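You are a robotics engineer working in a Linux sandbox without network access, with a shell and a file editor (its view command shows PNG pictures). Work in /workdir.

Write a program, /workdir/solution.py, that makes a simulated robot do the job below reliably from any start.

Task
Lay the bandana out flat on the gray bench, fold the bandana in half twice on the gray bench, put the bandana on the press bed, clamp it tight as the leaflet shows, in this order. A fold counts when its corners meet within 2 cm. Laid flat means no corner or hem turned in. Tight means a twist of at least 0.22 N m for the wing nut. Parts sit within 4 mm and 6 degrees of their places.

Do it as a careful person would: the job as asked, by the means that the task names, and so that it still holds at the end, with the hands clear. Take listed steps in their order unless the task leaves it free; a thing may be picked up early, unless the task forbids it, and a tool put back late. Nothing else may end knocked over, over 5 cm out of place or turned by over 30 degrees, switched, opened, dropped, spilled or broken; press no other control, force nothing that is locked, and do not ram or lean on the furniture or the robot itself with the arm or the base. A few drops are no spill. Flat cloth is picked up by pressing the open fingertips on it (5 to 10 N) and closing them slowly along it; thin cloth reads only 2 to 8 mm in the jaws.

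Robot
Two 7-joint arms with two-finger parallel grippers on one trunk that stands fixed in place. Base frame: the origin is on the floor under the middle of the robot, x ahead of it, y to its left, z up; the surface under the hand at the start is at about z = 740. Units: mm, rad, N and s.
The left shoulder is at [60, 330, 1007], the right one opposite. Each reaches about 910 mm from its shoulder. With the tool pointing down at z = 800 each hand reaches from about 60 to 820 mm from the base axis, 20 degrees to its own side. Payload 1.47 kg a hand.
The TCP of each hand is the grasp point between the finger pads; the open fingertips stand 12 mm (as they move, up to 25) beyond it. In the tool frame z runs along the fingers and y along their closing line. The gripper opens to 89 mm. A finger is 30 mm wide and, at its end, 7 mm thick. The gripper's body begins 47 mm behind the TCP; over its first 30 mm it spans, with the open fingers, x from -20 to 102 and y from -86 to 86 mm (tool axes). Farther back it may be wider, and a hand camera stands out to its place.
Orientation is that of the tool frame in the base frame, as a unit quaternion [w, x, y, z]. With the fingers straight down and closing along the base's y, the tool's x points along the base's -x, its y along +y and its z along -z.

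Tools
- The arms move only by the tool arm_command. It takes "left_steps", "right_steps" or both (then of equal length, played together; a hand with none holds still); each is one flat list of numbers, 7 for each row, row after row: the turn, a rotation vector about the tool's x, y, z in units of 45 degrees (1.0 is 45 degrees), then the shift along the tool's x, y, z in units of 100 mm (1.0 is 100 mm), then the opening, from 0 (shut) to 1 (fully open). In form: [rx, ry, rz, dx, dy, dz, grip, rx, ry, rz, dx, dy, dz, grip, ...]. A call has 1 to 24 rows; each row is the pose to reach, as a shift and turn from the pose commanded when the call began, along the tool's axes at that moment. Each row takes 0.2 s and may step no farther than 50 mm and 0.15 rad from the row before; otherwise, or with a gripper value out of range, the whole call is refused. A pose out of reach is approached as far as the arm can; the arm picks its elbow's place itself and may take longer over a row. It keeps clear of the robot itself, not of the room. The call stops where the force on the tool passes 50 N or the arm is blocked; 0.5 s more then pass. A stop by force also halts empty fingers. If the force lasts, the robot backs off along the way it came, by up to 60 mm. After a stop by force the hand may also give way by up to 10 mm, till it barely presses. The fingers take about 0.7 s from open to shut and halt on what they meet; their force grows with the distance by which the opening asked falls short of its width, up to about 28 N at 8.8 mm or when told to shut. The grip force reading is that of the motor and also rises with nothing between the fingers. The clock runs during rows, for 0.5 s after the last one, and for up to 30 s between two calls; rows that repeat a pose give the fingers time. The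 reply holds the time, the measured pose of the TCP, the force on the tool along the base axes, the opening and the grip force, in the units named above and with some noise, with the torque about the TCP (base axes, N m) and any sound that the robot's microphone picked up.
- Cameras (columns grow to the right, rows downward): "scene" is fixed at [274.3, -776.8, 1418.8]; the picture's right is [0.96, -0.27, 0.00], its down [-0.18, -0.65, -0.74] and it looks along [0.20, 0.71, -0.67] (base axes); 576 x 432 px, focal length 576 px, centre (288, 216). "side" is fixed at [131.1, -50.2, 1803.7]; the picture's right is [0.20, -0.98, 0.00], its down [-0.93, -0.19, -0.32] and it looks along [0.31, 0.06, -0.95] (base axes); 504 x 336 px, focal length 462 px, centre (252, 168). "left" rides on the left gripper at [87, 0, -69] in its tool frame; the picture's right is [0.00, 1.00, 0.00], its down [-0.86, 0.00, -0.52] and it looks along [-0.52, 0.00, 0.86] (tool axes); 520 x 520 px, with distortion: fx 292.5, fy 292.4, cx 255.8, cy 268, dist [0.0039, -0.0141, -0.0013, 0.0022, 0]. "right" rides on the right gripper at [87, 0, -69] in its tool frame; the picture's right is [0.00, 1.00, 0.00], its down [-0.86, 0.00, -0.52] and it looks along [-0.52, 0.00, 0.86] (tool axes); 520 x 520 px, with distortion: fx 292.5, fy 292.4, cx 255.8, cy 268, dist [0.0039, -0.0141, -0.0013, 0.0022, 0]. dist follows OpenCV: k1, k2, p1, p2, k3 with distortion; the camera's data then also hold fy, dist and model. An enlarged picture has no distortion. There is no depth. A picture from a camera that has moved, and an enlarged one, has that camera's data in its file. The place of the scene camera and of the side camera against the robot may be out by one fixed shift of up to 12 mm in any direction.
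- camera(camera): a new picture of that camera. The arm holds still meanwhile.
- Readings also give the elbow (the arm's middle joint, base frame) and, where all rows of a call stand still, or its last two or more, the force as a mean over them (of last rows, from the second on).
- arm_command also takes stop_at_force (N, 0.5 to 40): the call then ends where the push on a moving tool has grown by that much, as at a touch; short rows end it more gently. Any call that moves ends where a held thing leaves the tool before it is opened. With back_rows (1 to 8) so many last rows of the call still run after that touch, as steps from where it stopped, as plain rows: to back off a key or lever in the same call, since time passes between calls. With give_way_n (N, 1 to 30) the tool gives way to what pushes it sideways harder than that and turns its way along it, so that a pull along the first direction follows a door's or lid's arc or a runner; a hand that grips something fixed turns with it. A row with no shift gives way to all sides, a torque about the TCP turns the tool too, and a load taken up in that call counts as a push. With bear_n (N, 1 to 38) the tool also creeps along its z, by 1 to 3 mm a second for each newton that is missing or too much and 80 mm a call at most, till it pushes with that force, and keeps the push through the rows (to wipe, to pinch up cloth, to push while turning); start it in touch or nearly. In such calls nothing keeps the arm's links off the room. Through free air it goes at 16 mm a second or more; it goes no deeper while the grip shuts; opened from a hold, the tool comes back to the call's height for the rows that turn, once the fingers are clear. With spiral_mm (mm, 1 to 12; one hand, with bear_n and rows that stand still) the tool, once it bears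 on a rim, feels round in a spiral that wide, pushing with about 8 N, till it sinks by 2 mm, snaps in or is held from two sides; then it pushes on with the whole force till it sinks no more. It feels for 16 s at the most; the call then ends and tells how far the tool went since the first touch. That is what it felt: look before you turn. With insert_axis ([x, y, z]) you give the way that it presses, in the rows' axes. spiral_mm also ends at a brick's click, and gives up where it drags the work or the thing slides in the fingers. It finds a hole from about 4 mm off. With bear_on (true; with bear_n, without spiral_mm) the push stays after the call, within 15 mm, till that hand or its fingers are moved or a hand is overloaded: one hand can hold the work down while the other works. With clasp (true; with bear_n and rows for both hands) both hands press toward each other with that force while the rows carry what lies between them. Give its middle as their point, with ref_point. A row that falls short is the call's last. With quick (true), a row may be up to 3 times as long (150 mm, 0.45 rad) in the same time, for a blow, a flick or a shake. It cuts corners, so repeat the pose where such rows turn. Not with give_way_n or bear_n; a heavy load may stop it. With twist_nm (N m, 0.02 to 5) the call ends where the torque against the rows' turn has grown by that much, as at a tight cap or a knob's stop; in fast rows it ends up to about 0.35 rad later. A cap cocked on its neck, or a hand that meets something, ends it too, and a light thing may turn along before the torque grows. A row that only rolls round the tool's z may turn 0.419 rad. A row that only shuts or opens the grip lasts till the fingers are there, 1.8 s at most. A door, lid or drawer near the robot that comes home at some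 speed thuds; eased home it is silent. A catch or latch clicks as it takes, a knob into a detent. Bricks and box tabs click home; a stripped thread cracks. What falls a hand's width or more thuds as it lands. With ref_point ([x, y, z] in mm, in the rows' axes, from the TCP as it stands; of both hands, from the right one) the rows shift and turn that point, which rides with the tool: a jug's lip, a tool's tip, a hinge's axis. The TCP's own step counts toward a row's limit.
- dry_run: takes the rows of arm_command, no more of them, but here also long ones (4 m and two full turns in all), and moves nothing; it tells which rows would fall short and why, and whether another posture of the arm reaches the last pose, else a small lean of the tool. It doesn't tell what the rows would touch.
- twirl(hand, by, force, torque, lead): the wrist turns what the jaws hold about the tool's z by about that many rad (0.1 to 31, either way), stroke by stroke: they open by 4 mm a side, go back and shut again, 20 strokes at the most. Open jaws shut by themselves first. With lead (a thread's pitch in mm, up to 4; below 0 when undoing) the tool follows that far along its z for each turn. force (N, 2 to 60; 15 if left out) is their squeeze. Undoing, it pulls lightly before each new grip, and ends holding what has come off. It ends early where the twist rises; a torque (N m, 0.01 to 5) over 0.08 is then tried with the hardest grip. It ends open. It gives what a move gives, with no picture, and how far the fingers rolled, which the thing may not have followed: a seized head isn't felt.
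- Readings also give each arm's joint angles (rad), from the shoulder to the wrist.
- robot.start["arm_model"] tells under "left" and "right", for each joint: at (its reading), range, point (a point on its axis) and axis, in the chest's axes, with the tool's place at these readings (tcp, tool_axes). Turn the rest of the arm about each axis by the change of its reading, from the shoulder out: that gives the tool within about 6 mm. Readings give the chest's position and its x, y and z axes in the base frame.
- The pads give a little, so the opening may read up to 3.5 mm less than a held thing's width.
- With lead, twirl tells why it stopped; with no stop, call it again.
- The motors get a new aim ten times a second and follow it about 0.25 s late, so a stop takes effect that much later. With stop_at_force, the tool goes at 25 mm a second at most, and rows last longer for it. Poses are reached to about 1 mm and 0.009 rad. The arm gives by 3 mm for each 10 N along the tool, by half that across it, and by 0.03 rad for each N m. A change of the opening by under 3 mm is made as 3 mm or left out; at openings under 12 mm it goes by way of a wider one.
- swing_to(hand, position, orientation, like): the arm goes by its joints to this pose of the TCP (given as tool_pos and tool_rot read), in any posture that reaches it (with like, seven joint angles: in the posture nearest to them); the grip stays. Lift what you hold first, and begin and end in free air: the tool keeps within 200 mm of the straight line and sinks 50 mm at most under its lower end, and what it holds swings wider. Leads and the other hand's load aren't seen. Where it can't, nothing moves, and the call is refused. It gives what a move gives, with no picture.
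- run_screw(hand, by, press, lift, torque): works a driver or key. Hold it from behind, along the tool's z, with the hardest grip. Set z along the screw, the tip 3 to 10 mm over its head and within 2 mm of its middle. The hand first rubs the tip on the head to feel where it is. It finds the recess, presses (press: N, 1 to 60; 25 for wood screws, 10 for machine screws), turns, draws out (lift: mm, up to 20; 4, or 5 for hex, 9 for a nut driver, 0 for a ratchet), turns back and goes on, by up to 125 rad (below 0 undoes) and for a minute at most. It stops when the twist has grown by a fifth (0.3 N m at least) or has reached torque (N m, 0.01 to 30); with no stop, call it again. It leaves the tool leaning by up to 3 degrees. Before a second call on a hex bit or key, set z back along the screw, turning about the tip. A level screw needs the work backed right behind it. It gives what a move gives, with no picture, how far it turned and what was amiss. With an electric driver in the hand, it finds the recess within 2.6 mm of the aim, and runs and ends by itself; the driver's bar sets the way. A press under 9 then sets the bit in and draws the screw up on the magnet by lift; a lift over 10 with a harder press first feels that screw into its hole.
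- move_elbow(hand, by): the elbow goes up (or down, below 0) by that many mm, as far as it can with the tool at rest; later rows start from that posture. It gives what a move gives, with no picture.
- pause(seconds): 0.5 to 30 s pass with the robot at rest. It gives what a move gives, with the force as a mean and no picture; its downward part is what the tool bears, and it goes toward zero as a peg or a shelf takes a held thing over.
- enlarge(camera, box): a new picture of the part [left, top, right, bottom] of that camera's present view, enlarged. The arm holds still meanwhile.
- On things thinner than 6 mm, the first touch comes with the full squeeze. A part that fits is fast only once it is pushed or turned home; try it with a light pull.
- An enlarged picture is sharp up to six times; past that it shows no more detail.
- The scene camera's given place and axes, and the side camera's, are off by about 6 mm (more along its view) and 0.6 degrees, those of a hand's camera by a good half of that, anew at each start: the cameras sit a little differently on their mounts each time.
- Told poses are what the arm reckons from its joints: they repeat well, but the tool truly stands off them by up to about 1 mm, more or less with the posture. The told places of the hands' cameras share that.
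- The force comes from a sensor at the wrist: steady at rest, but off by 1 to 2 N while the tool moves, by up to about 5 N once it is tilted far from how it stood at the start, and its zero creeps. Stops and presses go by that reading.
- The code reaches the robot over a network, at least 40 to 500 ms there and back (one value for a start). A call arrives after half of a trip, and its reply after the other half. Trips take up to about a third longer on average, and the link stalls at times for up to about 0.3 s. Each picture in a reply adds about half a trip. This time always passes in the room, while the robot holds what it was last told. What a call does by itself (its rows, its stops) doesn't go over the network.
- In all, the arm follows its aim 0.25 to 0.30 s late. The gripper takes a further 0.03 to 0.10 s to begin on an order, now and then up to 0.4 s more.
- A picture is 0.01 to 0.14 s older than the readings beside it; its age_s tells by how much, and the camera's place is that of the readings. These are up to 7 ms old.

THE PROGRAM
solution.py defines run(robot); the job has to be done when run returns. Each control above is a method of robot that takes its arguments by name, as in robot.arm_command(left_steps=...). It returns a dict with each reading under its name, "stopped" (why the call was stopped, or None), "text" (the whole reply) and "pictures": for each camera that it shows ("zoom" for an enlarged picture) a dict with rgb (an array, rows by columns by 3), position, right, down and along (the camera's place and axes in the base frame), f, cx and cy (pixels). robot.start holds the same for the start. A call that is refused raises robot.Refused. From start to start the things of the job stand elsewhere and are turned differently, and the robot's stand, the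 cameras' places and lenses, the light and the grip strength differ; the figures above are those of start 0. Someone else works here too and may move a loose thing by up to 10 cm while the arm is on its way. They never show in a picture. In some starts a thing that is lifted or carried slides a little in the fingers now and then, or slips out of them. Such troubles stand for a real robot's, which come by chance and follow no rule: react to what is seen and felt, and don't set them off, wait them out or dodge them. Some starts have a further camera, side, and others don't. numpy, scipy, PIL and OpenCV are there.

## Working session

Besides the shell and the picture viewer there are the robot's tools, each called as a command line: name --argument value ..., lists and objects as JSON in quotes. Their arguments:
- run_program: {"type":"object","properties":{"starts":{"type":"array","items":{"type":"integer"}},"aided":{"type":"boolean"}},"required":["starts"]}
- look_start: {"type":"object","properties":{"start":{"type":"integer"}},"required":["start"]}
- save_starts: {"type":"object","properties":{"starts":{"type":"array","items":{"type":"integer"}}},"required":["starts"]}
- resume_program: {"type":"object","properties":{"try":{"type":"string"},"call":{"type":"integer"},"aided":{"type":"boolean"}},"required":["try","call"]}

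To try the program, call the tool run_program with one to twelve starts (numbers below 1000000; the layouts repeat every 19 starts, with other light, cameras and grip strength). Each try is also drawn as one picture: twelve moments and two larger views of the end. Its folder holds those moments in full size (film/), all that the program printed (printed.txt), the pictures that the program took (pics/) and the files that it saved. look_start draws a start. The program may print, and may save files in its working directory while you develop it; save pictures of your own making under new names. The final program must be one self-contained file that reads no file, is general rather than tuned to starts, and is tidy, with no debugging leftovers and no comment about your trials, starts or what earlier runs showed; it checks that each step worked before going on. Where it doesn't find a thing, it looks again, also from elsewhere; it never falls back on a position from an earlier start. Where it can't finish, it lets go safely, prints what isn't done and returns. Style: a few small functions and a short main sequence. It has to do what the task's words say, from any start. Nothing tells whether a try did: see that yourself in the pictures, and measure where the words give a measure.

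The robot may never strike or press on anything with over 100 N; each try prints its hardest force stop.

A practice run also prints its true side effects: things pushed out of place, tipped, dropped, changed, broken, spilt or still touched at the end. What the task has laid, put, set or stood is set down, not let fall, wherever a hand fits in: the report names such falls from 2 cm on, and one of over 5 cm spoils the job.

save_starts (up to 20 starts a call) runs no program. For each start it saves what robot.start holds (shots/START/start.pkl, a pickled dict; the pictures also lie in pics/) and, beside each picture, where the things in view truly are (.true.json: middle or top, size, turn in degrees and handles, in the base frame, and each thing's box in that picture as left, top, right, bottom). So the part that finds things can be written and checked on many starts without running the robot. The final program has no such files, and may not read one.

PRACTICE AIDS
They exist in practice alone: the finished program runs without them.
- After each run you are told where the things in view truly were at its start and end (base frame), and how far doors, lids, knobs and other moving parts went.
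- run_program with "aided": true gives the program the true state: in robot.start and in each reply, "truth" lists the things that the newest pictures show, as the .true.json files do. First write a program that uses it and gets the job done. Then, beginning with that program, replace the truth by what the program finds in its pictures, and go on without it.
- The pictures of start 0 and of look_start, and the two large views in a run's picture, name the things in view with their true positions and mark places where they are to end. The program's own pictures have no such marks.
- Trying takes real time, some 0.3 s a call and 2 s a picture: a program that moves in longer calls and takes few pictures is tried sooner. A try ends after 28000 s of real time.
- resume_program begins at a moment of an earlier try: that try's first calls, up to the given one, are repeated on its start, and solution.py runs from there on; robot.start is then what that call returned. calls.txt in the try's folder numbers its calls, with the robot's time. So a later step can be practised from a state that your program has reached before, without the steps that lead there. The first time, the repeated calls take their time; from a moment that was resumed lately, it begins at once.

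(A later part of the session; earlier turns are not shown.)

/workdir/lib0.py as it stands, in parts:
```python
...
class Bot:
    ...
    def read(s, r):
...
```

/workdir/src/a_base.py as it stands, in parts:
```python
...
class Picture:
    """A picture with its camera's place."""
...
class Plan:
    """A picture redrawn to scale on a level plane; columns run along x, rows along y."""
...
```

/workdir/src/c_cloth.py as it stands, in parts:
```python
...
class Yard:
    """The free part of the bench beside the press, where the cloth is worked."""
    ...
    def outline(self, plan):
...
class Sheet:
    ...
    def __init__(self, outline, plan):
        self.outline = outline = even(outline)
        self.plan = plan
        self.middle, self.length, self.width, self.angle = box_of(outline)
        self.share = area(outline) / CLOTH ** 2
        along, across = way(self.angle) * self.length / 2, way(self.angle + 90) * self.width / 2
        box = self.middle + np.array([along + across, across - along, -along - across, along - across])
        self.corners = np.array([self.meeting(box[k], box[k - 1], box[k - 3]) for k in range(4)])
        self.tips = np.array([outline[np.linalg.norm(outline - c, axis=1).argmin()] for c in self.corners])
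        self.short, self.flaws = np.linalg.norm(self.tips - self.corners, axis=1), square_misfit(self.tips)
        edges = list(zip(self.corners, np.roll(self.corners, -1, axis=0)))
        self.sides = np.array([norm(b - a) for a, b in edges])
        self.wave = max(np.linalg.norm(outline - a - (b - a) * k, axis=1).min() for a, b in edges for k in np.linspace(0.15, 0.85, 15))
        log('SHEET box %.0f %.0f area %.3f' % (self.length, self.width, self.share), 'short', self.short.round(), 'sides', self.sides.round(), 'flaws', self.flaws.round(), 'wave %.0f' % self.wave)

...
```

run_program --starts '[126,127,128,129,130,131,132,133,134,135,136,137]'

```text
start 126: the program ran to its end; ended at 1312 s after 506 calls; force stops 1, the hardest at 50 N; side effects: none; picture: runs/044_start126/film.png
truly, at the start (base frame, mm): bandana middle [568.0, 127.0, 766.0], its own corners [[481.0, 194.0, 751.0], [558.0, 133.0, 741.0], [645.0, 76.0, 741.0], [562.0, 153.0, 799.0]], 14% lying open; gray bench top [718.0, 140.0, 740.0], turned -90.0 degrees; press bed top [533.0, -185.0, 756.0], turned -90.0 degrees; diamond resist plate middle [559.0, 468.0, 770.0], turned 89.0 degrees; pressure puck middle [537.0, 345.0, 755.0], turned -99.0 degrees; clamp bar middle [530.0, 580.0, 762.0], turned -96.0 degrees; stop collar middle [438.0, 525.0, 757.0], turned -96.0 degrees; steel washer middle [592.0, 377.0, 757.0], turned -96.0 degrees; stop collar middle [607.0, 506.0, 757.0], turned -96.0 degrees; steel washer middle [652.0, 370.0, 757.0], turned -96.0 degrees; wing nut middle [356.0, 488.0, 756.0], turned 75.0 degrees; wing nut middle [828.0, 383.0, 748.0], turned 114.0 degrees; press parts board middle [519.0, 481.0, 750.0], turned -96.0 degrees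; shibori press middle [533.0, -185.0, 782.0], turned -90.0 degrees
truly, at the end (base frame, mm): bandana middle [540.0, -177.0, 759.0], its own corners [[528.0, -65.0, 758.0], [523.0, -70.0, 760.0], [520.0, -67.0, 761.0], [524.0, -71.0, 764.0]], 26% lying open; gray bench top [718.0, 140.0, 740.0], turned -90.0 degrees; press bed top [532.0, -184.0, 756.0], turned -90.0 degrees; diamond resist plate middle [533.0, -184.0, 776.0], turned 90.0 degrees; pressure puck middle [533.0, -184.0, 784.0], turned -105.0 degrees; clamp bar middle [533.0, -184.0, 801.0], turned -90.0 degrees; stop collar middle [673.0, -184.0, 760.0], turned -99.0 degrees; steel washer middle [392.0, -183.0, 811.0], turned -164.0 degrees; stop collar middle [393.0, -184.0, 760.0], turned -97.0 degrees; steel washer middle [672.0, -183.0, 808.0], turned -150.0 degrees; wing nut middle [392.0, -184.0, 823.0], turned -18.0 degrees; wing nut middle [672.0, -184.0, 820.0], turned 38.0 degrees; press parts board middle [519.0, 481.0, 750.0], turned -96.0 degrees; shibori press middle [532.0, -184.0, 782.0], turned -90.0 degrees
263 s: the bandana lies flat
356 s: the bandana is folded twice
391 s: the bandana is on the bed
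497 s: the collar is mounted
557 s: the collar is mounted
642 s: the plate is mounted
719 s: the puck is mounted
809 s: the bar is mounted
855 s: the washer is mounted
898 s: the washer is mounted
1068 s: the nut is mounted
1202 s: the nut is mounted
1312 s: the bandana is clamped tight

start 127: the program ran to its end; ended at 3508 s after 1272 calls; force stops 1, the hardest at 88 N; side effects: none; picture: runs/044_start127/film.png
truly, at the start (base frame, mm): bandana middle [557.0, 69.0, 762.0], its own corners [[509.0, 167.0, 741.0], [551.0, 86.0, 741.0], [618.0, -32.0, 741.0], [529.0, 105.0, 786.0]], 18% lying open; gray bench top [718.0, 40.0, 740.0], turned -90.0 degrees; press bed top [533.0, -285.0, 756.0], turned -90.0 degrees; diamond resist plate middle [535.0, 310.0, 770.0], turned -94.0 degrees; pressure puck middle [406.0, 260.0, 757.0], turned -94.0 degrees; clamp bar middle [546.0, 445.0, 762.0], turned -94.0 degrees; stop collar middle [456.0, 387.0, 757.0], turned -94.0 degrees; steel washer middle [615.0, 244.0, 757.0], turned -94.0 degrees; stop collar middle [625.0, 374.0, 757.0], turned -94.0 degrees; steel washer middle [675.0, 239.0, 757.0], turned -94.0 degrees; wing nut middle [358.0, 461.0, 750.0], turned -94.0 degrees; wing nut middle [828.0, 396.0, 748.0], turned 145.0 degrees; press parts board middle [538.0, 345.0, 750.0], turned -94.0 degrees; shibori press middle [533.0, -285.0, 782.0], turned -90.0 degrees
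truly, at the end (base frame, mm): bandana middle [515.0, -282.0, 759.0], its own corners [[476.0, -183.0, 767.0], [468.0, -183.0, 762.0], [469.0, -177.0, 759.0], [480.0, -178.0, 758.0]], 27% lying open; gray bench top [718.0, 40.0, 740.0], turned -90.0 degrees; press bed top [525.0, -277.0, 756.0], turned -92.0 degrees; diamond resist plate middle [526.0, -276.0, 777.0], turned -92.0 degrees; pressure puck middle [527.0, -276.0, 784.0], turned -95.0 degrees; clamp bar middle [526.0, -277.0, 801.0], turned -92.0 degrees; stop collar middle [666.0, -283.0, 760.0], turned -95.0 degrees; steel washer middle [385.0, -270.0, 810.0], turned -139.0 degrees; stop collar middle [385.0, -270.0, 760.0], turned -95.0 degrees; steel washer middle [665.0, -282.0, 810.0], turned -134.0 degrees; wing nut middle [357.0, 461.0, 749.0], turned -94.0 degrees; wing nut middle [828.0, 396.0, 748.0], turned 145.0 degrees; press parts board middle [538.0, 345.0, 750.0], turned -94.0 degrees; shibori press middle [525.0, -277.0, 782.0], turned -92.0 degrees
880 s: the bandana lies flat
958 s: the bandana is folded twice
Setback: the bandana did not come onto the bed in shape
2838 s: the bandana lies flat
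2937 s: the bandana is folded twice
2976 s: the bandana is on the bed
3097 s: the collar is mounted
3166 s: the collar is mounted
3212 s: the plate is mounted
3287 s: the puck is mounted
3378 s: the bar is mounted
3425 s: the washer is mounted
3477 s: the washer is mounted
Not done: clamping the bandana (the time is up).

start 128: the program ran to its end; ended at 1185 s after 467 calls; force stops 0; side effects: none; picture: runs/044_start128/film.png
truly, at the start (base frame, mm): bandana middle [439.0, -18.0, 763.0], its own corners [[331.0, 9.0, 741.0], [413.0, 1.0, 741.0], [553.0, -63.0, 741.0], [412.0, 11.0, 781.0]], 18% lying open; gray bench top [668.0, -10.0, 740.0], turned -90.0 degrees; press bed top [483.0, -335.0, 756.0], turned -90.0 degrees; diamond resist plate middle [509.0, 311.0, 770.0], turned -89.0 degrees; pressure puck middle [319.0, 256.0, 754.0], turned -1.0 degrees; clamp bar middle [507.0, 446.0, 762.0], turned -89.0 degrees; stop collar middle [423.0, 379.0, 757.0], turned -89.0 degrees; steel washer middle [595.0, 252.0, 757.0], turned -89.0 degrees; stop collar middle [593.0, 382.0, 757.0], turned -89.0 degrees; steel washer middle [655.0, 253.0, 757.0], turned -89.0 degrees; wing nut middle [295.0, 313.0, 748.0], turned 72.0 degrees; wing nut middle [646.0, 158.0, 748.0], turned -136.0 degrees; press parts board middle [508.0, 346.0, 750.0], turned -89.0 degrees; shibori press middle [483.0, -335.0, 782.0], turned -90.0 degrees
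truly, at the end (base frame, mm): bandana middle [498.0, -321.0, 759.0], its own corners [[494.0, -209.0, 760.0], [495.0, -213.0, 757.0], [489.0, -209.0, 759.0], [487.0, -213.0, 760.0]], 26% lying open; gray bench top [668.0, -10.0, 740.0], turned -90.0 degrees; press bed top [483.0, -334.0, 756.0], turned -90.0 degrees; diamond resist plate middle [484.0, -335.0, 776.0], turned -90.0 degrees; pressure puck middle [484.0, -334.0, 784.0], turned -3.0 degrees; clamp bar middle [482.0, -335.0, 801.0], turned -90.0 degrees; stop collar middle [623.0, -333.0, 760.0], turned -91.0 degrees; steel washer middle [623.0, -334.0, 810.0], turned 125.0 degrees; stop collar middle [344.0, -335.0, 760.0], turned -73.0 degrees; steel washer middle [343.0, -335.0, 810.0], turned -145.0 degrees; wing nut middle [343.0, -335.0, 821.0], turned 31.0 degrees; wing nut middle [623.0, -334.0, 821.0], turned -10.0 degrees; press parts board middle [508.0, 346.0, 750.0], turned -89.0 degrees; shibori press middle [483.0, -334.0, 782.0], turned -90.0 degrees
174 s: the bandana lies flat
252 s: the bandana is folded twice
282 s: the bandana is on the bed
381 s: the collar is mounted
Setback: the collar is not in the hand
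472 s: the collar is mounted
513 s: the plate is mounted
583 s: the puck is mounted
662 s: the bar is mounted
700 s: the washer is mounted
743 s: the washer is mounted
934 s: the nut is mounted
1119 s: the nut is mounted
1185 s: the bandana is clamped tight

start 129: the program ran to its end; ended at 3042 s after 975 calls; force stops 0; side effects: none; picture: runs/044_start129/film.png
truly, at the start (base frame, mm): bandana middle [527.0, 12.0, 760.0], its own corners [[418.0, 37.0, 750.0], [521.0, 19.0, 741.0], [641.0, 3.0, 741.0], [478.0, 21.0, 770.0]], 18% lying open; gray bench top [668.0, 40.0, 740.0], turned -90.0 degrees; press bed top [483.0, -285.0, 756.0], turned -90.0 degrees; diamond resist plate middle [474.0, 325.0, 770.0], turned -88.0 degrees; pressure puck middle [351.0, 262.0, 757.0], turned -88.0 degrees; clamp bar middle [471.0, 460.0, 762.0], turned -88.0 degrees; stop collar middle [387.0, 393.0, 757.0], turned -88.0 degrees; steel washer middle [561.0, 268.0, 757.0], turned -88.0 degrees; stop collar middle [557.0, 398.0, 757.0], turned -88.0 degrees; steel washer middle [621.0, 269.0, 757.0], turned -88.0 degrees; wing nut middle [296.0, 329.0, 756.0], turned -3.0 degrees; wing nut middle [694.0, 398.0, 748.0], turned 102.0 degrees; press parts board middle [473.0, 360.0, 750.0], turned -88.0 degrees; shibori press middle [483.0, -285.0, 782.0], turned -90.0 degrees; press leaflet middle [843.0, -49.0, 873.0], turned -81.0 degrees
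truly, at the end (base frame, mm): bandana middle [449.0, 27.0, 750.0], its own corners [[248.0, 102.0, 735.0], [475.0, 71.0, 741.0], [608.0, -115.0, 741.0], [427.0, 37.0, 741.0]], 35% lying open; gray bench top [668.0, 40.0, 740.0], turned -90.0 degrees; press bed top [483.0, -288.0, 756.0], turned -91.0 degrees; diamond resist plate middle [474.0, 325.0, 770.0], turned -88.0 degrees; pressure puck middle [351.0, 262.0, 757.0], turned -88.0 degrees; clamp bar middle [471.0, 460.0, 762.0], turned -88.0 degrees; stop collar middle [387.0, 393.0, 757.0], turned -88.0 degrees; steel washer middle [561.0, 268.0, 757.0], turned -88.0 degrees; stop collar middle [557.0, 398.0, 757.0], turned -88.0 degrees; steel washer middle [621.0, 269.0, 757.0], turned -88.0 degrees; wing nut middle [298.0, 329.0, 756.0], turned -3.0 degrees; wing nut middle [694.0, 398.0, 748.0], turned 102.0 degrees; shibori press middle [483.0, -288.0, 782.0], turned -91.0 degrees; press leaflet middle [843.0, -49.0, 873.0], turned -81.0 degrees
177 s: the bandana lies flat
Setback: the hems cannot be gripped for the second fold
357 s: the bandana lies flat
Setback: the first fold is not true
Not done: laying the bandana flat, folding it, putting it on the bed, clamping it (the time is up).

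start 130: the program ran to its end; ended at 1186 s after 452 calls; force stops 0; side effects: none; picture: runs/044_start130/film.png
truly, at the start (base frame, mm): bandana middle [492.0, 99.0, 761.0], its own corners [[387.0, 153.0, 741.0], [484.0, 126.0, 741.0], [546.0, -10.0, 745.0], [455.0, 128.0, 765.0]], 19% lying open; gray bench top [618.0, 90.0, 740.0], turned -90.0 degrees; press bed top [433.0, -235.0, 756.0], turned -90.0 degrees; diamond resist plate middle [445.0, 413.0, 770.0], turned -85.0 degrees; pressure puck middle [326.0, 342.0, 757.0], turned -85.0 degrees; clamp bar middle [433.0, 548.0, 762.0], turned -85.0 degrees; stop collar middle [354.0, 475.0, 757.0], turned -85.0 degrees; steel washer middle [535.0, 361.0, 757.0], turned -85.0 degrees; stop collar middle [524.0, 490.0, 757.0], turned -85.0 degrees; steel washer middle [595.0, 366.0, 757.0], turned -85.0 degrees; wing nut middle [253.0, 373.0, 750.0], turned 104.0 degrees; wing nut middle [696.0, 446.0, 748.0], turned 151.0 degrees; shibori press middle [433.0, -235.0, 782.0], turned -90.0 degrees; press leaflet middle [737.0, -10.0, 873.0], turned -92.0 degrees; press parts board middle [442.0, 448.0, 750.0], turned -85.0 degrees
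truly, at the end (base frame, mm): bandana middle [431.0, -231.0, 759.0], its own corners [[396.0, -127.0, 761.0], [405.0, -124.0, 759.0], [410.0, -118.0, 758.0], [406.0, -131.0, 760.0]], 27% lying open; gray bench top [618.0, 90.0, 740.0], turned -90.0 degrees; press bed top [432.0, -238.0, 756.0], turned -89.0 degrees; diamond resist plate middle [433.0, -237.0, 776.0], turned -89.0 degrees; pressure puck middle [432.0, -237.0, 784.0], turned -85.0 degrees; clamp bar middle [433.0, -237.0, 801.0], turned -89.0 degrees; stop collar middle [571.0, -236.0, 760.0], turned -84.0 degrees; steel washer middle [572.0, -235.0, 810.0], turned -137.0 degrees; stop collar middle [292.0, -240.0, 760.0], turned -76.0 degrees; steel washer middle [292.0, -239.0, 810.0], turned -157.0 degrees; wing nut middle [292.0, -240.0, 821.0], turned 172.0 degrees; wing nut middle [572.0, -236.0, 821.0], turned -164.0 degrees; press parts board middle [442.0, 448.0, 750.0], turned -85.0 degrees; shibori press middle [432.0, -238.0, 782.0], turned -89.0 degrees
239 s: the bandana lies flat
329 s: the bandana is folded twice
364 s: the bandana is on the bed
Setback: the collar is not in the hand
458 s: the collar is mounted
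516 s: the collar is mounted
556 s: the plate is mounted
627 s: the puck is mounted
705 s: the bar is mounted
744 s: the washer is mounted
786 s: the washer is mounted
943 s: the nut is mounted
1119 s: the nut is mounted
1186 s: the bandana is clamped tight

start 131: the program ran to its end; ended at 1431 s after 514 calls; force stops 0; side effects: none; picture: runs/044_start131/film.png
truly, at the start (base frame, mm): bandana middle [508.0, 31.0, 759.0], its own corners [[382.0, 21.0, 749.0], [494.0, 44.0, 741.0], [635.0, -16.0, 741.0], [450.0, 37.0, 775.0]], 20% lying open; gray bench top [718.0, 40.0, 740.0], turned -90.0 degrees; press bed top [533.0, -285.0, 756.0], turned -90.0 degrees; diamond resist plate middle [527.0, 305.0, 770.0], turned -91.0 degrees; pressure puck middle [401.0, 247.0, 757.0], turned -91.0 degrees; clamp bar middle [530.0, 440.0, 762.0], turned -91.0 degrees; stop collar middle [443.0, 376.0, 757.0], turned -91.0 degrees; steel washer middle [611.0, 243.0, 757.0], turned -91.0 degrees; stop collar middle [613.0, 373.0, 757.0], turned -91.0 degrees; steel washer middle [670.0, 241.0, 757.0], turned -91.0 degrees; wing nut middle [414.0, 500.0, 748.0], turned -174.0 degrees; wing nut middle [812.0, 311.0, 748.0], turned -14.0 degrees; press parts board middle [528.0, 340.0, 750.0], turned -91.0 degrees; shibori press middle [533.0, -285.0, 782.0], turned -90.0 degrees
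truly, at the end (base frame, mm): bandana middle [542.0, -281.0, 760.0], its own corners [[526.0, -173.0, 759.0], [521.0, -174.0, 759.0], [525.0, -172.0, 758.0], [532.0, -172.0, 758.0]], 26% lying open; gray bench top [718.0, 40.0, 740.0], turned -90.0 degrees; diamond resist plate middle [533.0, -284.0, 776.0], turned -90.0 degrees; pressure puck middle [533.0, -283.0, 784.0], turned -91.0 degrees; clamp bar middle [533.0, -283.0, 801.0], turned -90.0 degrees; stop collar middle [672.0, -283.0, 760.0], turned -92.0 degrees; steel washer middle [393.0, -284.0, 810.0], turned -138.0 degrees; stop collar middle [392.0, -284.0, 760.0], turned -92.0 degrees; steel washer middle [672.0, -283.0, 810.0], turned 167.0 degrees; wing nut middle [392.0, -285.0, 821.0], turned -177.0 degrees; wing nut middle [672.0, -284.0, 821.0], turned -165.0 degrees; press parts board middle [528.0, 340.0, 750.0], turned -91.0 degrees; shibori press middle [532.0, -284.0, 782.0], turned -90.0 degrees
354 s: the bandana lies flat
434 s: the bandana is folded twice
466 s: the bandana is on the bed
571 s: the collar is mounted
633 s: the collar is mounted
678 s: the plate is mounted
749 s: the puck is mounted
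833 s: the bar is mounted
878 s: the washer is mounted
925 s: the washer is mounted
1189 s: the nut is mounted
1361 s: the nut is mounted
1431 s: the bandana is clamped tight

start 132: the program ran to its end; ended at 1364 s after 496 calls; force stops 0; side effects: none; picture: runs/044_start132/film.png
truly, at the start (base frame, mm): bandana middle [471.0, -21.0, 764.0], its own corners [[364.0, 28.0, 750.0], [453.0, -22.0, 741.0], [576.0, -71.0, 741.0], [425.0, -5.0, 792.0]], 18% lying open; gray bench top [618.0, 40.0, 740.0], turned -90.0 degrees; press bed top [433.0, -285.0, 756.0], turned -90.0 degrees; diamond resist plate middle [414.0, 344.0, 770.0], turned -92.0 degrees; pressure puck middle [286.0, 289.0, 757.0], turned -92.0 degrees; clamp bar middle [419.0, 479.0, 762.0], turned -92.0 degrees; stop collar middle [331.0, 417.0, 757.0], turned -92.0 degrees; steel washer middle [496.0, 281.0, 757.0], turned -92.0 degrees; stop collar middle [501.0, 411.0, 757.0], turned -92.0 degrees; steel washer middle [556.0, 278.0, 757.0], turned -92.0 degrees; wing nut middle [369.0, 243.0, 748.0], turned -28.0 degrees; wing nut middle [707.0, 481.0, 748.0], turned 56.0 degrees; shibori press middle [433.0, -285.0, 782.0], turned -90.0 degrees; press leaflet middle [750.0, -42.0, 873.0], turned -83.0 degrees; press parts board middle [415.0, 379.0, 750.0], turned -92.0 degrees
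truly, at the end (base frame, mm): bandana middle [422.0, -273.0, 759.0], its own corners [[390.0, -165.0, 759.0], [391.0, -167.0, 760.0], [393.0, -167.0, 760.0], [399.0, -166.0, 758.0]], 27% lying open; gray bench top [618.0, 40.0, 740.0], turned -90.0 degrees; press bed top [432.0, -285.0, 756.0], turned -90.0 degrees; diamond resist plate middle [433.0, -285.0, 776.0], turned -90.0 degrees; pressure puck middle [433.0, -285.0, 784.0], turned -92.0 degrees; clamp bar middle [433.0, -286.0, 801.0], turned -90.0 degrees; stop collar middle [573.0, -285.0, 760.0], turned -92.0 degrees; steel washer middle [292.0, -284.0, 810.0], turned -155.0 degrees; stop collar middle [293.0, -285.0, 760.0], turned -93.0 degrees; steel washer middle [572.0, -285.0, 809.0], turned -142.0 degrees; wing nut middle [292.0, -285.0, 822.0], turned -26.0 degrees; wing nut middle [572.0, -286.0, 821.0], turned -35.0 degrees; press parts board middle [415.0, 379.0, 750.0], turned -92.0 degrees; shibori press middle [432.0, -285.0, 782.0], turned -90.0 degrees
255 s: the bandana lies flat
333 s: the bandana is folded twice
371 s: the bandana is on the bed
477 s: the collar is mounted
544 s: the collar is mounted
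588 s: the plate is mounted
667 s: the puck is mounted
Setback: the bar is not in the hand
820 s: the bar is mounted
865 s: the washer is mounted
911 s: the washer is mounted
1099 s: the nut is mounted
1288 s: the nut is mounted
1364 s: the bandana is clamped tight

start 133: the program ran to its end; ended at 2828 s after 943 calls; force stops 0; side effects: none; picture: runs/044_start133/film.png
truly, at the start (base frame, mm): bandana middle [508.0, 29.0, 767.0], its own corners [[420.0, 99.0, 741.0], [506.0, 31.0, 741.0], [565.0, -64.0, 741.0], [513.0, 75.0, 779.0]], 17% lying open; gray bench top [618.0, -10.0, 740.0], turned -90.0 degrees; press bed top [433.0, -335.0, 756.0], turned -90.0 degrees; diamond resist plate middle [438.0, 283.0, 770.0], turned -85.0 degrees; pressure puck middle [319.0, 211.0, 757.0], turned -85.0 degrees; clamp bar middle [425.0, 417.0, 762.0], turned -85.0 degrees; stop collar middle [347.0, 345.0, 757.0], turned -85.0 degrees; steel washer middle [528.0, 230.0, 757.0], turned -85.0 degrees; stop collar middle [516.0, 360.0, 757.0], turned -85.0 degrees; steel washer middle [587.0, 236.0, 757.0], turned -85.0 degrees; wing nut middle [244.0, 289.0, 748.0], turned 0.0 degrees; wing nut middle [663.0, 260.0, 748.0], turned 60.0 degrees; press parts board middle [434.0, 317.0, 750.0], turned -85.0 degrees; shibori press middle [433.0, -335.0, 782.0], turned -90.0 degrees; press leaflet middle [770.0, -76.0, 873.0], turned -75.0 degrees
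truly, at the end (base frame, mm): bandana middle [423.0, -324.0, 760.0], its own corners [[403.0, -211.0, 757.0], [396.0, -215.0, 762.0], [394.0, -220.0, 763.0], [412.0, -261.0, 764.0]], 27% lying open; gray bench top [618.0, -10.0, 740.0], turned -90.0 degrees; press bed top [432.0, -335.0, 756.0], turned -90.0 degrees; diamond resist plate middle [433.0, -335.0, 776.0], turned -90.0 degrees; pressure puck middle [432.0, -334.0, 784.0], turned -85.0 degrees; clamp bar middle [433.0, -335.0, 801.0], turned -90.0 degrees; stop collar middle [573.0, -336.0, 760.0], turned -82.0 degrees; steel washer middle [571.0, -336.0, 810.0], turned -129.0 degrees; stop collar middle [292.0, -334.0, 760.0], turned -78.0 degrees; steel washer middle [291.0, -334.0, 810.0], turned -146.0 degrees; wing nut middle [292.0, -334.0, 821.0], turned -174.0 degrees; wing nut middle [572.0, -336.0, 821.0], turned -44.0 degrees; press parts board middle [434.0, 317.0, 750.0], turned -85.0 degrees; shibori press middle [432.0, -335.0, 782.0], turned -90.0 degrees
732 s: the bandana lies flat
Setback: the hems cannot be gripped for the second fold
1150 s: the bandana lies flat
Setback: the hems cannot be gripped for the second fold
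1642 s: the bandana lies flat
1725 s: the bandana is folded twice
1779 s: the bandana is on the bed
1891 s: the collar is mounted
1960 s: the collar is mounted
2052 s: the plate is mounted
2133 s: the puck is mounted
2220 s: the bar is mounted
2269 s: the washer is mounted
2319 s: the washer is mounted
Setback: the nut is not in the hand
2562 s: the nut is mounted
2751 s: the nut is mounted
2828 s: the bandana is clamped tight

start 134: the program ran to its end; ended at 2273 s after 812 calls; force stops 1, the hardest at 50 N; side effects: none; picture: runs/044_start134/film.png
truly, at the start (base frame, mm): bandana middle [399.0, 95.0, 760.0], its own corners [[308.0, 144.0, 742.0], [394.0, 98.0, 741.0], [501.0, 36.0, 741.0], [353.0, 109.0, 770.0]], 18% lying open; gray bench top [618.0, 90.0, 740.0], turned -90.0 degrees; press bed top [433.0, -235.0, 756.0], turned -90.0 degrees; diamond resist plate middle [433.0, 380.0, 770.0], turned -90.0 degrees; pressure puck middle [308.0, 320.0, 757.0], turned -90.0 degrees; clamp bar middle [433.0, 515.0, 762.0], turned -90.0 degrees; stop collar middle [348.0, 450.0, 757.0], turned -90.0 degrees; steel washer middle [518.0, 320.0, 757.0], turned -90.0 degrees; stop collar middle [518.0, 450.0, 757.0], turned -90.0 degrees; steel washer middle [578.0, 320.0, 757.0], turned -90.0 degrees; wing nut middle [255.0, 393.0, 756.0], turned 98.0 degrees; wing nut middle [672.0, 339.0, 748.0], turned 33.0 degrees; press parts board middle [433.0, 415.0, 750.0], turned -90.0 degrees; press leaflet middle [747.0, 51.0, 873.0], turned -89.0 degrees; shibori press middle [433.0, -235.0, 782.0], turned -90.0 degrees
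truly, at the end (base frame, mm): bandana middle [448.0, -234.0, 760.0], its own corners [[454.0, -132.0, 775.0], [446.0, -128.0, 758.0], [446.0, -123.0, 764.0], [449.0, -129.0, 774.0]], 26% lying open; gray bench top [618.0, 90.0, 740.0], turned -90.0 degrees; press bed top [432.0, -237.0, 756.0], turned -89.0 degrees; diamond resist plate middle [433.0, -237.0, 776.0], turned -89.0 degrees; pressure puck middle [433.0, -237.0, 784.0], turned -90.0 degrees; clamp bar middle [433.0, -238.0, 801.0], turned -89.0 degrees; stop collar middle [573.0, -235.0, 760.0], turned -77.0 degrees; steel washer middle [572.0, -236.0, 810.0], turned 159.0 degrees; stop collar middle [293.0, -239.0, 760.0], turned -90.0 degrees; steel washer middle [292.0, -239.0, 810.0], turned -157.0 degrees; wing nut middle [292.0, -239.0, 821.0], turned -152.0 degrees; wing nut middle [572.0, -236.0, 821.0], turned -32.0 degrees; press parts board middle [433.0, 415.0, 750.0], turned -90.0 degrees; shibori press middle [432.0, -237.0, 782.0], turned -89.0 degrees
1141 s: the bandana lies flat
1230 s: the bandana is folded twice
1262 s: the bandana is on the bed
Setback: a hand was stopped on its way
Setback: a hand was stopped on its way
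1418 s: the collar is mounted
1478 s: the collar is mounted
1520 s: the plate is mounted
1596 s: the puck is mounted
1675 s: the bar is mounted
1716 s: the washer is mounted
1758 s: the washer is mounted
2027 s: the nut is mounted
2194 s: the nut is mounted
2273 s: the bandana is clamped tight

start 135: the program ran to its end; ended at 2427 s after 841 calls; force stops 0; side effects: none; picture: runs/044_start135/film.png
truly, at the start (base frame, mm): bandana middle [485.0, 126.0, 765.0], its own corners [[379.0, 160.0, 747.0], [464.0, 137.0, 741.0], [597.0, 83.0, 741.0], [445.0, 159.0, 781.0]], 17% lying open; gray bench top [668.0, 140.0, 740.0], turned -90.0 degrees; press bed top [483.0, -185.0, 756.0], turned -90.0 degrees; diamond resist plate middle [481.0, 426.0, 770.0], turned -92.0 degrees; pressure puck middle [353.0, 371.0, 757.0], turned -92.0 degrees; clamp bar middle [486.0, 560.0, 762.0], turned -92.0 degrees; stop collar middle [399.0, 499.0, 757.0], turned -92.0 degrees; steel washer middle [563.0, 362.0, 757.0], turned -92.0 degrees; stop collar middle [568.0, 492.0, 757.0], turned -92.0 degrees; steel washer middle [623.0, 360.0, 757.0], turned -92.0 degrees; wing nut middle [291.0, 386.0, 748.0], turned 6.0 degrees; wing nut middle [678.0, 574.0, 748.0], turned 21.0 degrees; press parts board middle [482.0, 461.0, 750.0], turned -92.0 degrees; shibori press middle [483.0, -185.0, 782.0], turned -90.0 degrees; press leaflet middle [794.0, 74.0, 873.0], turned -82.0 degrees
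truly, at the end (base frame, mm): bandana middle [496.0, -181.0, 759.0], its own corners [[485.0, -69.0, 760.0], [483.0, -73.0, 759.0], [486.0, -70.0, 758.0], [492.0, -72.0, 758.0]], 26% lying open; gray bench top [668.0, 140.0, 740.0], turned -90.0 degrees; press bed top [483.0, -186.0, 756.0], turned -90.0 degrees; diamond resist plate middle [483.0, -186.0, 776.0], turned -90.0 degrees; pressure puck middle [484.0, -186.0, 784.0], turned -89.0 degrees; clamp bar middle [483.0, -186.0, 801.0], turned -90.0 degrees; stop collar middle [343.0, -186.0, 760.0], turned -92.0 degrees; steel washer middle [343.0, -185.0, 810.0], turned -164.0 degrees; stop collar middle [622.0, -186.0, 760.0], turned -94.0 degrees; steel washer middle [623.0, -185.0, 810.0], turned -146.0 degrees; wing nut middle [343.0, -186.0, 821.0], turned 178.0 degrees; wing nut middle [623.0, -186.0, 821.0], turned 124.0 degrees; press parts board middle [482.0, 461.0, 750.0], turned -92.0 degrees; shibori press middle [483.0, -186.0, 782.0], turned -90.0 degrees
495 s: the bandana lies flat
Setback: the hems cannot be gripped for the second fold
1304 s: the bandana lies flat
1389 s: the bandana is folded twice
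1421 s: the bandana is on the bed
1526 s: the collar is mounted
1590 s: the collar is mounted
1632 s: the plate is mounted
1710 s: the puck is mounted
Setback: the bar is not in the hand
1862 s: the bar is mounted
1905 s: the washer is mounted
1951 s: the washer is mounted
2139 s: the nut is mounted
Setback: the nut is not in the hand
2355 s: the nut is mounted
2427 s: the bandana is clamped tight

start 136: the program ran to its end; ended at 1349 s after 481 calls; force stops 0; side effects: none; picture: runs/044_start136/film.png
truly, at the start (base frame, mm): bandana middle [487.0, 83.0, 767.0], its own corners [[382.0, 121.0, 741.0], [480.0, 81.0, 741.0], [556.0, 15.0, 741.0], [483.0, 125.0, 792.0]], 16% lying open; gray bench top [668.0, 40.0, 740.0], turned -90.0 degrees; press bed top [483.0, -285.0, 756.0], turned -90.0 degrees; diamond resist plate middle [483.0, 330.0, 770.0], turned -90.0 degrees; pressure puck middle [358.0, 270.0, 757.0], turned -90.0 degrees; clamp bar middle [514.0, 496.0, 757.0], turned 103.0 degrees; stop collar middle [398.0, 400.0, 757.0], turned -90.0 degrees; steel washer middle [568.0, 270.0, 757.0], turned -90.0 degrees; stop collar middle [568.0, 400.0, 757.0], turned -90.0 degrees; steel washer middle [628.0, 270.0, 757.0], turned -90.0 degrees; wing nut middle [308.0, 307.0, 756.0], turned 86.0 degrees; wing nut middle [764.0, 292.0, 748.0], turned 41.0 degrees; press leaflet middle [792.0, -1.0, 873.0], turned -82.0 degrees; press parts board middle [483.0, 365.0, 750.0], turned -90.0 degrees; shibori press middle [483.0, -285.0, 782.0], turned -90.0 degrees
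truly, at the end (base frame, mm): bandana middle [466.0, -282.0, 759.0], its own corners [[418.0, -179.0, 759.0], [425.0, -181.0, 758.0], [423.0, -180.0, 760.0], [421.0, -182.0, 760.0]], 26% lying open; gray bench top [668.0, 40.0, 740.0], turned -90.0 degrees; press bed top [483.0, -285.0, 756.0], turned -90.0 degrees; diamond resist plate middle [483.0, -284.0, 776.0], turned -90.0 degrees; pressure puck middle [484.0, -284.0, 784.0], turned -90.0 degrees; clamp bar middle [483.0, -284.0, 801.0], turned 90.0 degrees; stop collar middle [623.0, -286.0, 760.0], turned -90.0 degrees; steel washer middle [343.0, -285.0, 810.0], turned -145.0 degrees; stop collar middle [343.0, -285.0, 760.0], turned -90.0 degrees; steel washer middle [622.0, -284.0, 809.0], turned 134.0 degrees; wing nut middle [343.0, -285.0, 822.0], turned -4.0 degrees; wing nut middle [623.0, -285.0, 821.0], turned -177.0 degrees; press parts board middle [483.0, 365.0, 750.0], turned -90.0 degrees; shibori press middle [483.0, -285.0, 782.0], turned -90.0 degrees
172 s: the bandana lies flat
Setback: the hems cannot be gripped for the second fold
299 s: the bandana lies flat
379 s: the bandana is folded twice
416 s: the bandana is on the bed
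525 s: the collar is mounted
589 s: the collar is mounted
634 s: the plate is mounted
712 s: the puck is mounted
798 s: the bar is mounted
843 s: the washer is mounted
891 s: the washer is mounted
1084 s: the nut is mounted
1266 s: the nut is mounted
1349 s: the bandana is clamped tight

start 137: the program ran to its end; ended at 1251 s after 443 calls; force stops 0; side effects: none; picture: runs/044_start137/film.png
truly, at the start (base frame, mm): bandana middle [431.0, 85.0, 762.0], its own corners [[334.0, 126.0, 747.0], [402.0, 83.0, 741.0], [537.0, 71.0, 741.0], [411.0, 100.0, 799.0]], 18% lying open; gray bench top [618.0, 90.0, 740.0], turned -90.0 degrees; press bed top [433.0, -235.0, 756.0], turned -90.0 degrees; diamond resist plate middle [416.0, 398.0, 770.0], turned -88.0 degrees; pressure puck middle [293.0, 335.0, 757.0], turned -88.0 degrees; clamp bar middle [359.0, 525.0, 762.0], turned 91.0 degrees; stop collar middle [329.0, 466.0, 757.0], turned -88.0 degrees; steel washer middle [503.0, 341.0, 757.0], turned -88.0 degrees; stop collar middle [499.0, 471.0, 757.0], turned -88.0 degrees; steel washer middle [563.0, 342.0, 757.0], turned -88.0 degrees; wing nut middle [266.0, 464.0, 758.0], turned -88.0 degrees; wing nut middle [647.0, 273.0, 748.0], turned 115.0 degrees; press parts board middle [415.0, 433.0, 750.0], turned -88.0 degrees; shibori press middle [433.0, -235.0, 782.0], turned -90.0 degrees; press leaflet middle [782.0, -29.0, 873.0], turned -96.0 degrees
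truly, at the end (base frame, mm): bandana middle [431.0, -245.0, 760.0], its own corners [[401.0, -136.0, 758.0], [405.0, -144.0, 762.0], [397.0, -141.0, 760.0], [396.0, -144.0, 759.0]], 26% lying open; gray bench top [618.0, 90.0, 740.0], turned -90.0 degrees; press bed top [433.0, -235.0, 756.0], turned -90.0 degrees; diamond resist plate middle [434.0, -234.0, 776.0], turned -90.0 degrees; pressure puck middle [434.0, -234.0, 784.0], turned -89.0 degrees; clamp bar middle [434.0, -235.0, 801.0], turned 90.0 degrees; stop collar middle [573.0, -235.0, 760.0], turned -88.0 degrees; steel washer middle [293.0, -234.0, 811.0], turned -159.0 degrees; stop collar middle [294.0, -234.0, 760.0], turned -88.0 degrees; steel washer middle [573.0, -234.0, 809.0], turned -140.0 degrees; wing nut middle [293.0, -235.0, 822.0], turned -14.0 degrees; wing nut middle [573.0, -235.0, 821.0], turned 125.0 degrees; press parts board middle [415.0, 434.0, 750.0], turned -88.0 degrees; shibori press middle [433.0, -235.0, 782.0], turned -90.0 degrees
194 s: the bandana lies flat
276 s: the bandana is folded twice
319 s: the bandana is on the bed
428 s: the collar is mounted
496 s: the collar is mounted
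544 s: the plate is mounted
627 s: the puck is mounted
716 s: the bar is mounted
762 s: the washer is mounted
810 s: the washer is mounted
978 s: the nut is mounted
1175 s: the nut is mounted
1251 s: the bandana is clamped tight
```

```bash
cd /workdir; for s in 133 129 127; do echo $s; ls runs/044_start$s/pics/*.png | wc -l; done; ls runs/044_start133/pics/*.png | sed -n '60,64p'; awk '$2>1635 && $2<1790' runs/044_start133/calls.txt | grep enlarge; awk '$2>1100 && $2<1160' runs/044_start133/calls.txt | grep enlarge;  grep -i -n "force\|stop" runs/044_start127/calls.txt | head; tail -3 runs/044_start129/calls.txt; cat runs/044_start133/pics/$(ls runs/044_start133/pics | grep json | sed -n 70p)
```

```text
133
171
129
156
127
210
runs/044_start133/pics/353_zoom.png
runs/044_start133/pics/366_zoom.png
runs/044_start133/pics/367_zoom.png
runs/044_start133/pics/384_zoom.png
runs/044_start133/pics/385_zoom.png
530 1642.7 s enlarge
531 1643.2 s enlarge
541 1673.0 s enlarge
542 1673.6 s enlarge
556 1725.0 s enlarge
557 1725.6 s enlarge
565 1752.2 s enlarge
575 1779.3 s enlarge
370 1115.7 s enlarge
371 1116.2 s enlarge
383 1150.8 s enlarge
384 1151.4 s enlarge
973 3037.4 s arm_command
974 3039.8 s arm_command
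975 3041.5 s arm_command
{"position": [429.5, -24.6, 1258.9], "right": [0.0014, -1.0, -0.0009], "down": [-0.9511, -0.0015, 0.309], "along": [-0.309, 0.0004, -0.9511], "f": 607.2, "cx": 213.8, "cy": 521.7, "age_s": 0.048}
```

View /workdir/runs/044_start133/film.png

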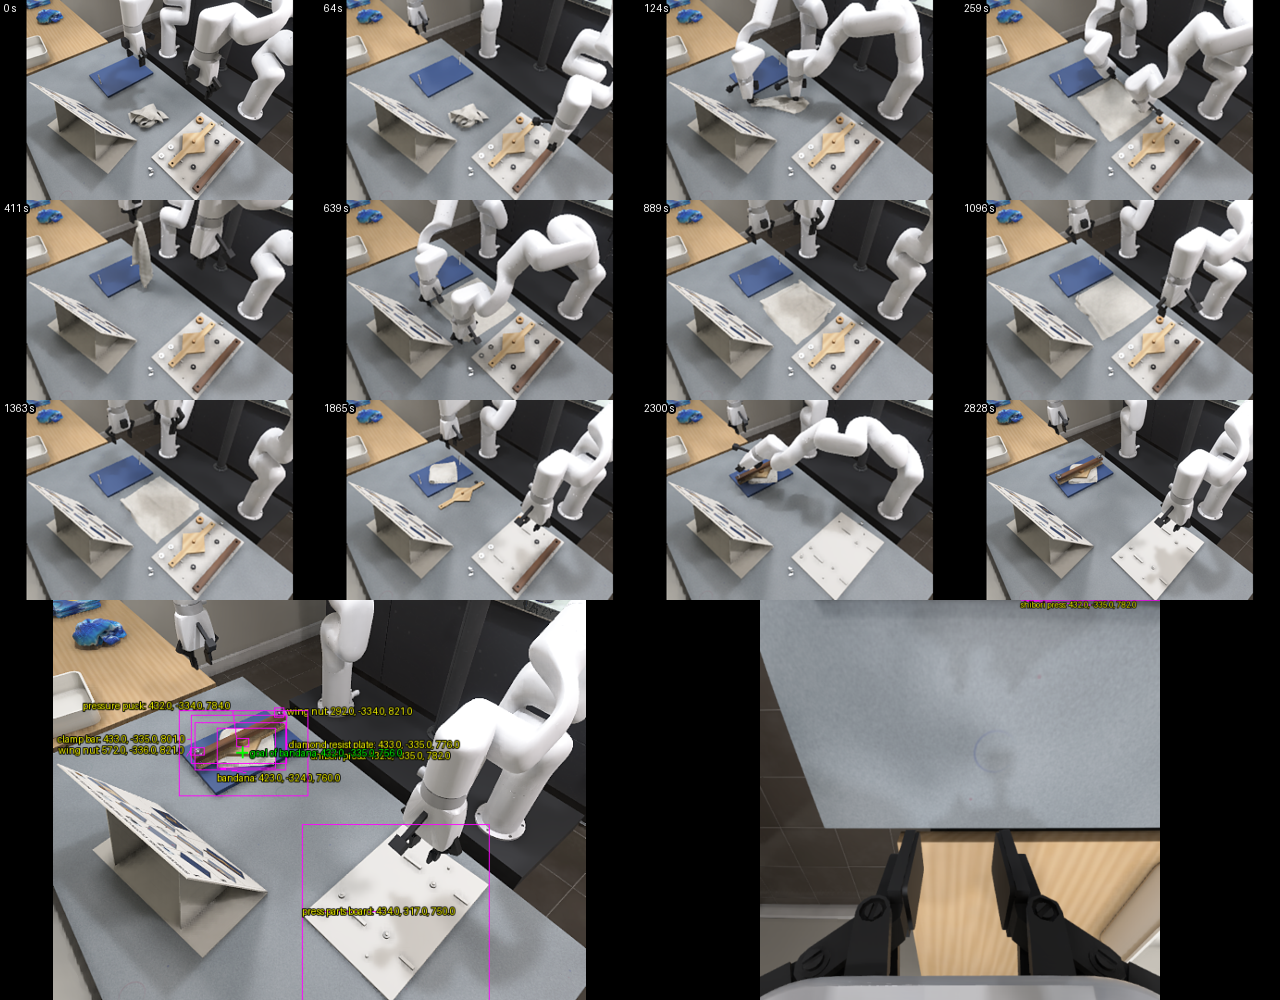

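View /workdir/runs/044_start129/film.png

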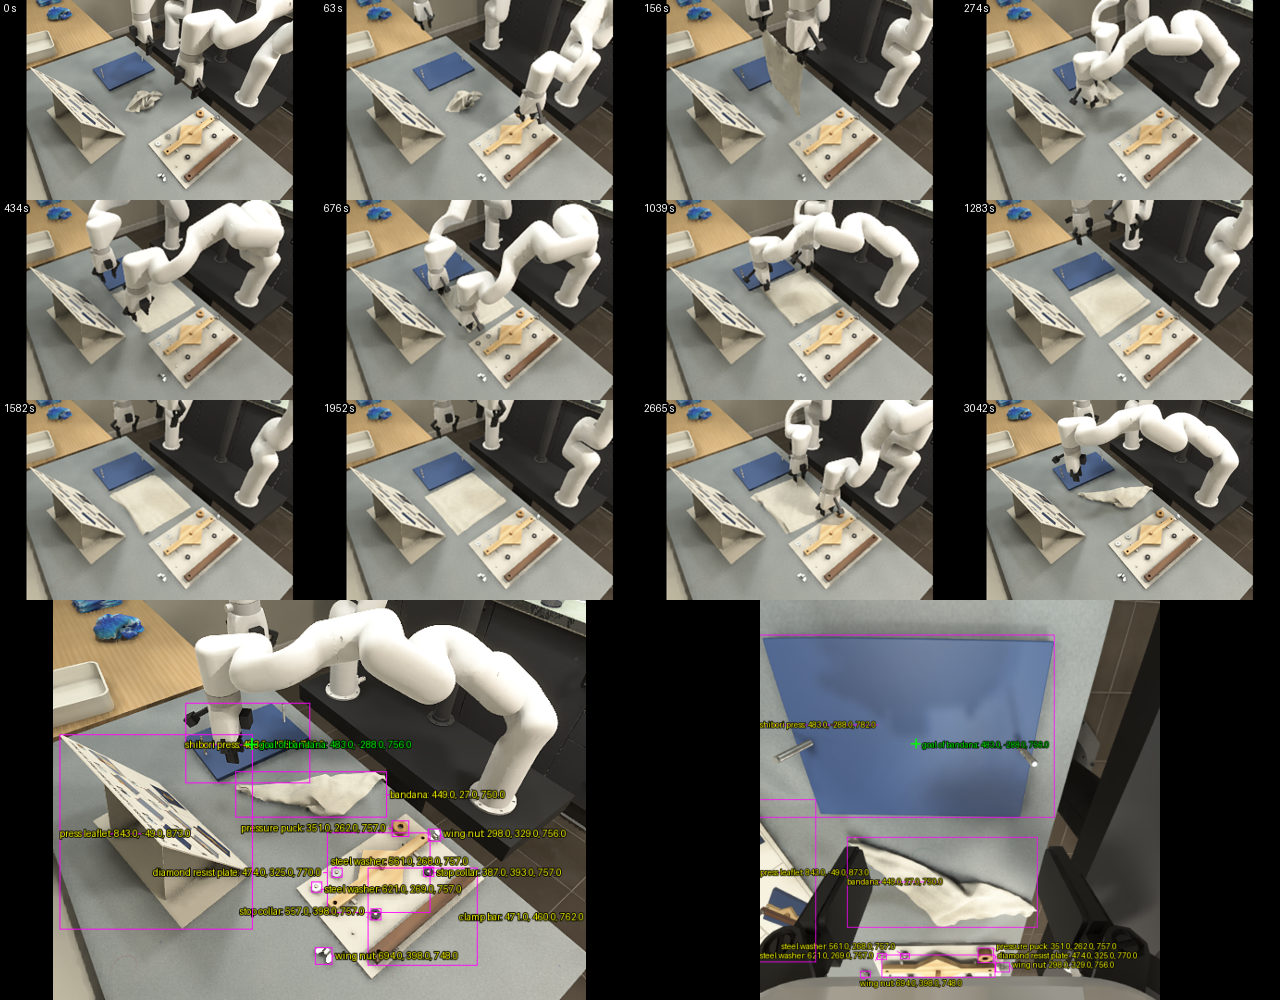

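```bash
cd /workdir; cat > t21.py <<'EOF'
import re, cv2, json, glob, numpy as np, solution as S
def calls(s): return [(int(l.split()[0]),float(l.split()[1])) for l in open(f'runs/044_start{s}/calls.txt') if 'enlarge' in l]
def im(s,n,tag):
    a=cv2.resize(cv2.imread(f'runs/044_start{s}/pics/{n:03d}_zoom.png'),(300,300),interpolation=cv2.INTER_AREA); cv2.putText(a,tag,(5,20),0,0.6,(0,0,255),2); return a
ims=[im(133,n,f'133 {n}') for n in (531,542,557,565,575)]
for s in (126,128,130,131,132,134,135,136,137):
    t=[int(x) for x in re.findall(r'(\d+) s: the bandana lies flat',open(f'runs/044_start{s}/printed.txt').read())][-1]
    ims.append(im(s,[n for n,c in calls(s) if c<t+3][-1],f'{s} flat'))
ims.append(0*ims[0])
cv2.imwrite('v/a.png',np.vstack([np.hstack(ims[i:i+5]) for i in range(0,15,5)]))
def sheets(s,press,t0,t1):
    c=calls(s); ns={n for n,_ in c}; out=[]
    class A:
        def close_up(self,*a): return load(self.n)
    def load(n):
        d=json.load(open(f'runs/044_start{s}/pics/{n:03d}_zoom.json')); d['rgb']=cv2.imread(f'runs/044_start{s}/pics/{n:03d}_zoom.png')[...,::-1].copy(); return S.Picture(d)
    y=S.Yard(A(),np.array(press,float)); y.has_room=lambda *a:True
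    for n,t in c:
        if n+1 in ns and t>65 and t<t1 and load(n).place[2]>1200 and (y.taken is None or t>t0):
            y.arms.n=n+1
            try: h=y.outline(S.Plan(load(n),y.middle,320))
            except Exception as e: print(n,e); continue
            if h.share>0.85 or s==133: print(s,n+1,int(t),'%.2f'%h.share,'box %.0f %.0f'%(h.length,h.width),'sides',np.int32(h.sides),'short',np.int32(h.short),'flaws',np.int32(h.flaws),'wave %.0f'%h.wave)
sheets(133,(433,-335),1630,1730); sheets(129,(483,-285),400,3100)
EOF
timeout 50 python3 t21.py
```

```text
[ WARN:0@0.276] global loadsave.cpp:275 findDecoder imread_('runs/044_start133/pics/531_zoom.png'): can't open/read file: check file path/integrity
Traceback (most recent call last):
  File "/workdir/t21.py", line 5, in <module>
    ims=[im(133,n,f'133 {n}') for n in (531,542,557,565,575)]
         ~~^^^^^^^^^^^^^^^^^^
  File "/workdir/t21.py", line 4, in im
    a=cv2.resize(cv2.imread(f'runs/044_start{s}/pics/{n:03d}_zoom.png'),(300,300),interpolation=cv2.INTER_AREA); cv2.putText(a,tag,(5,20),0,0.6,(0,0,255),2); return a
cv2.error: OpenCV(4.12.0) /io/opencv/modules/imgproc/src/resize.cpp:4208: error: (-215:Assertion failed) !ssize.empty() in function 'resize'
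```

View /workdir/v/a.png

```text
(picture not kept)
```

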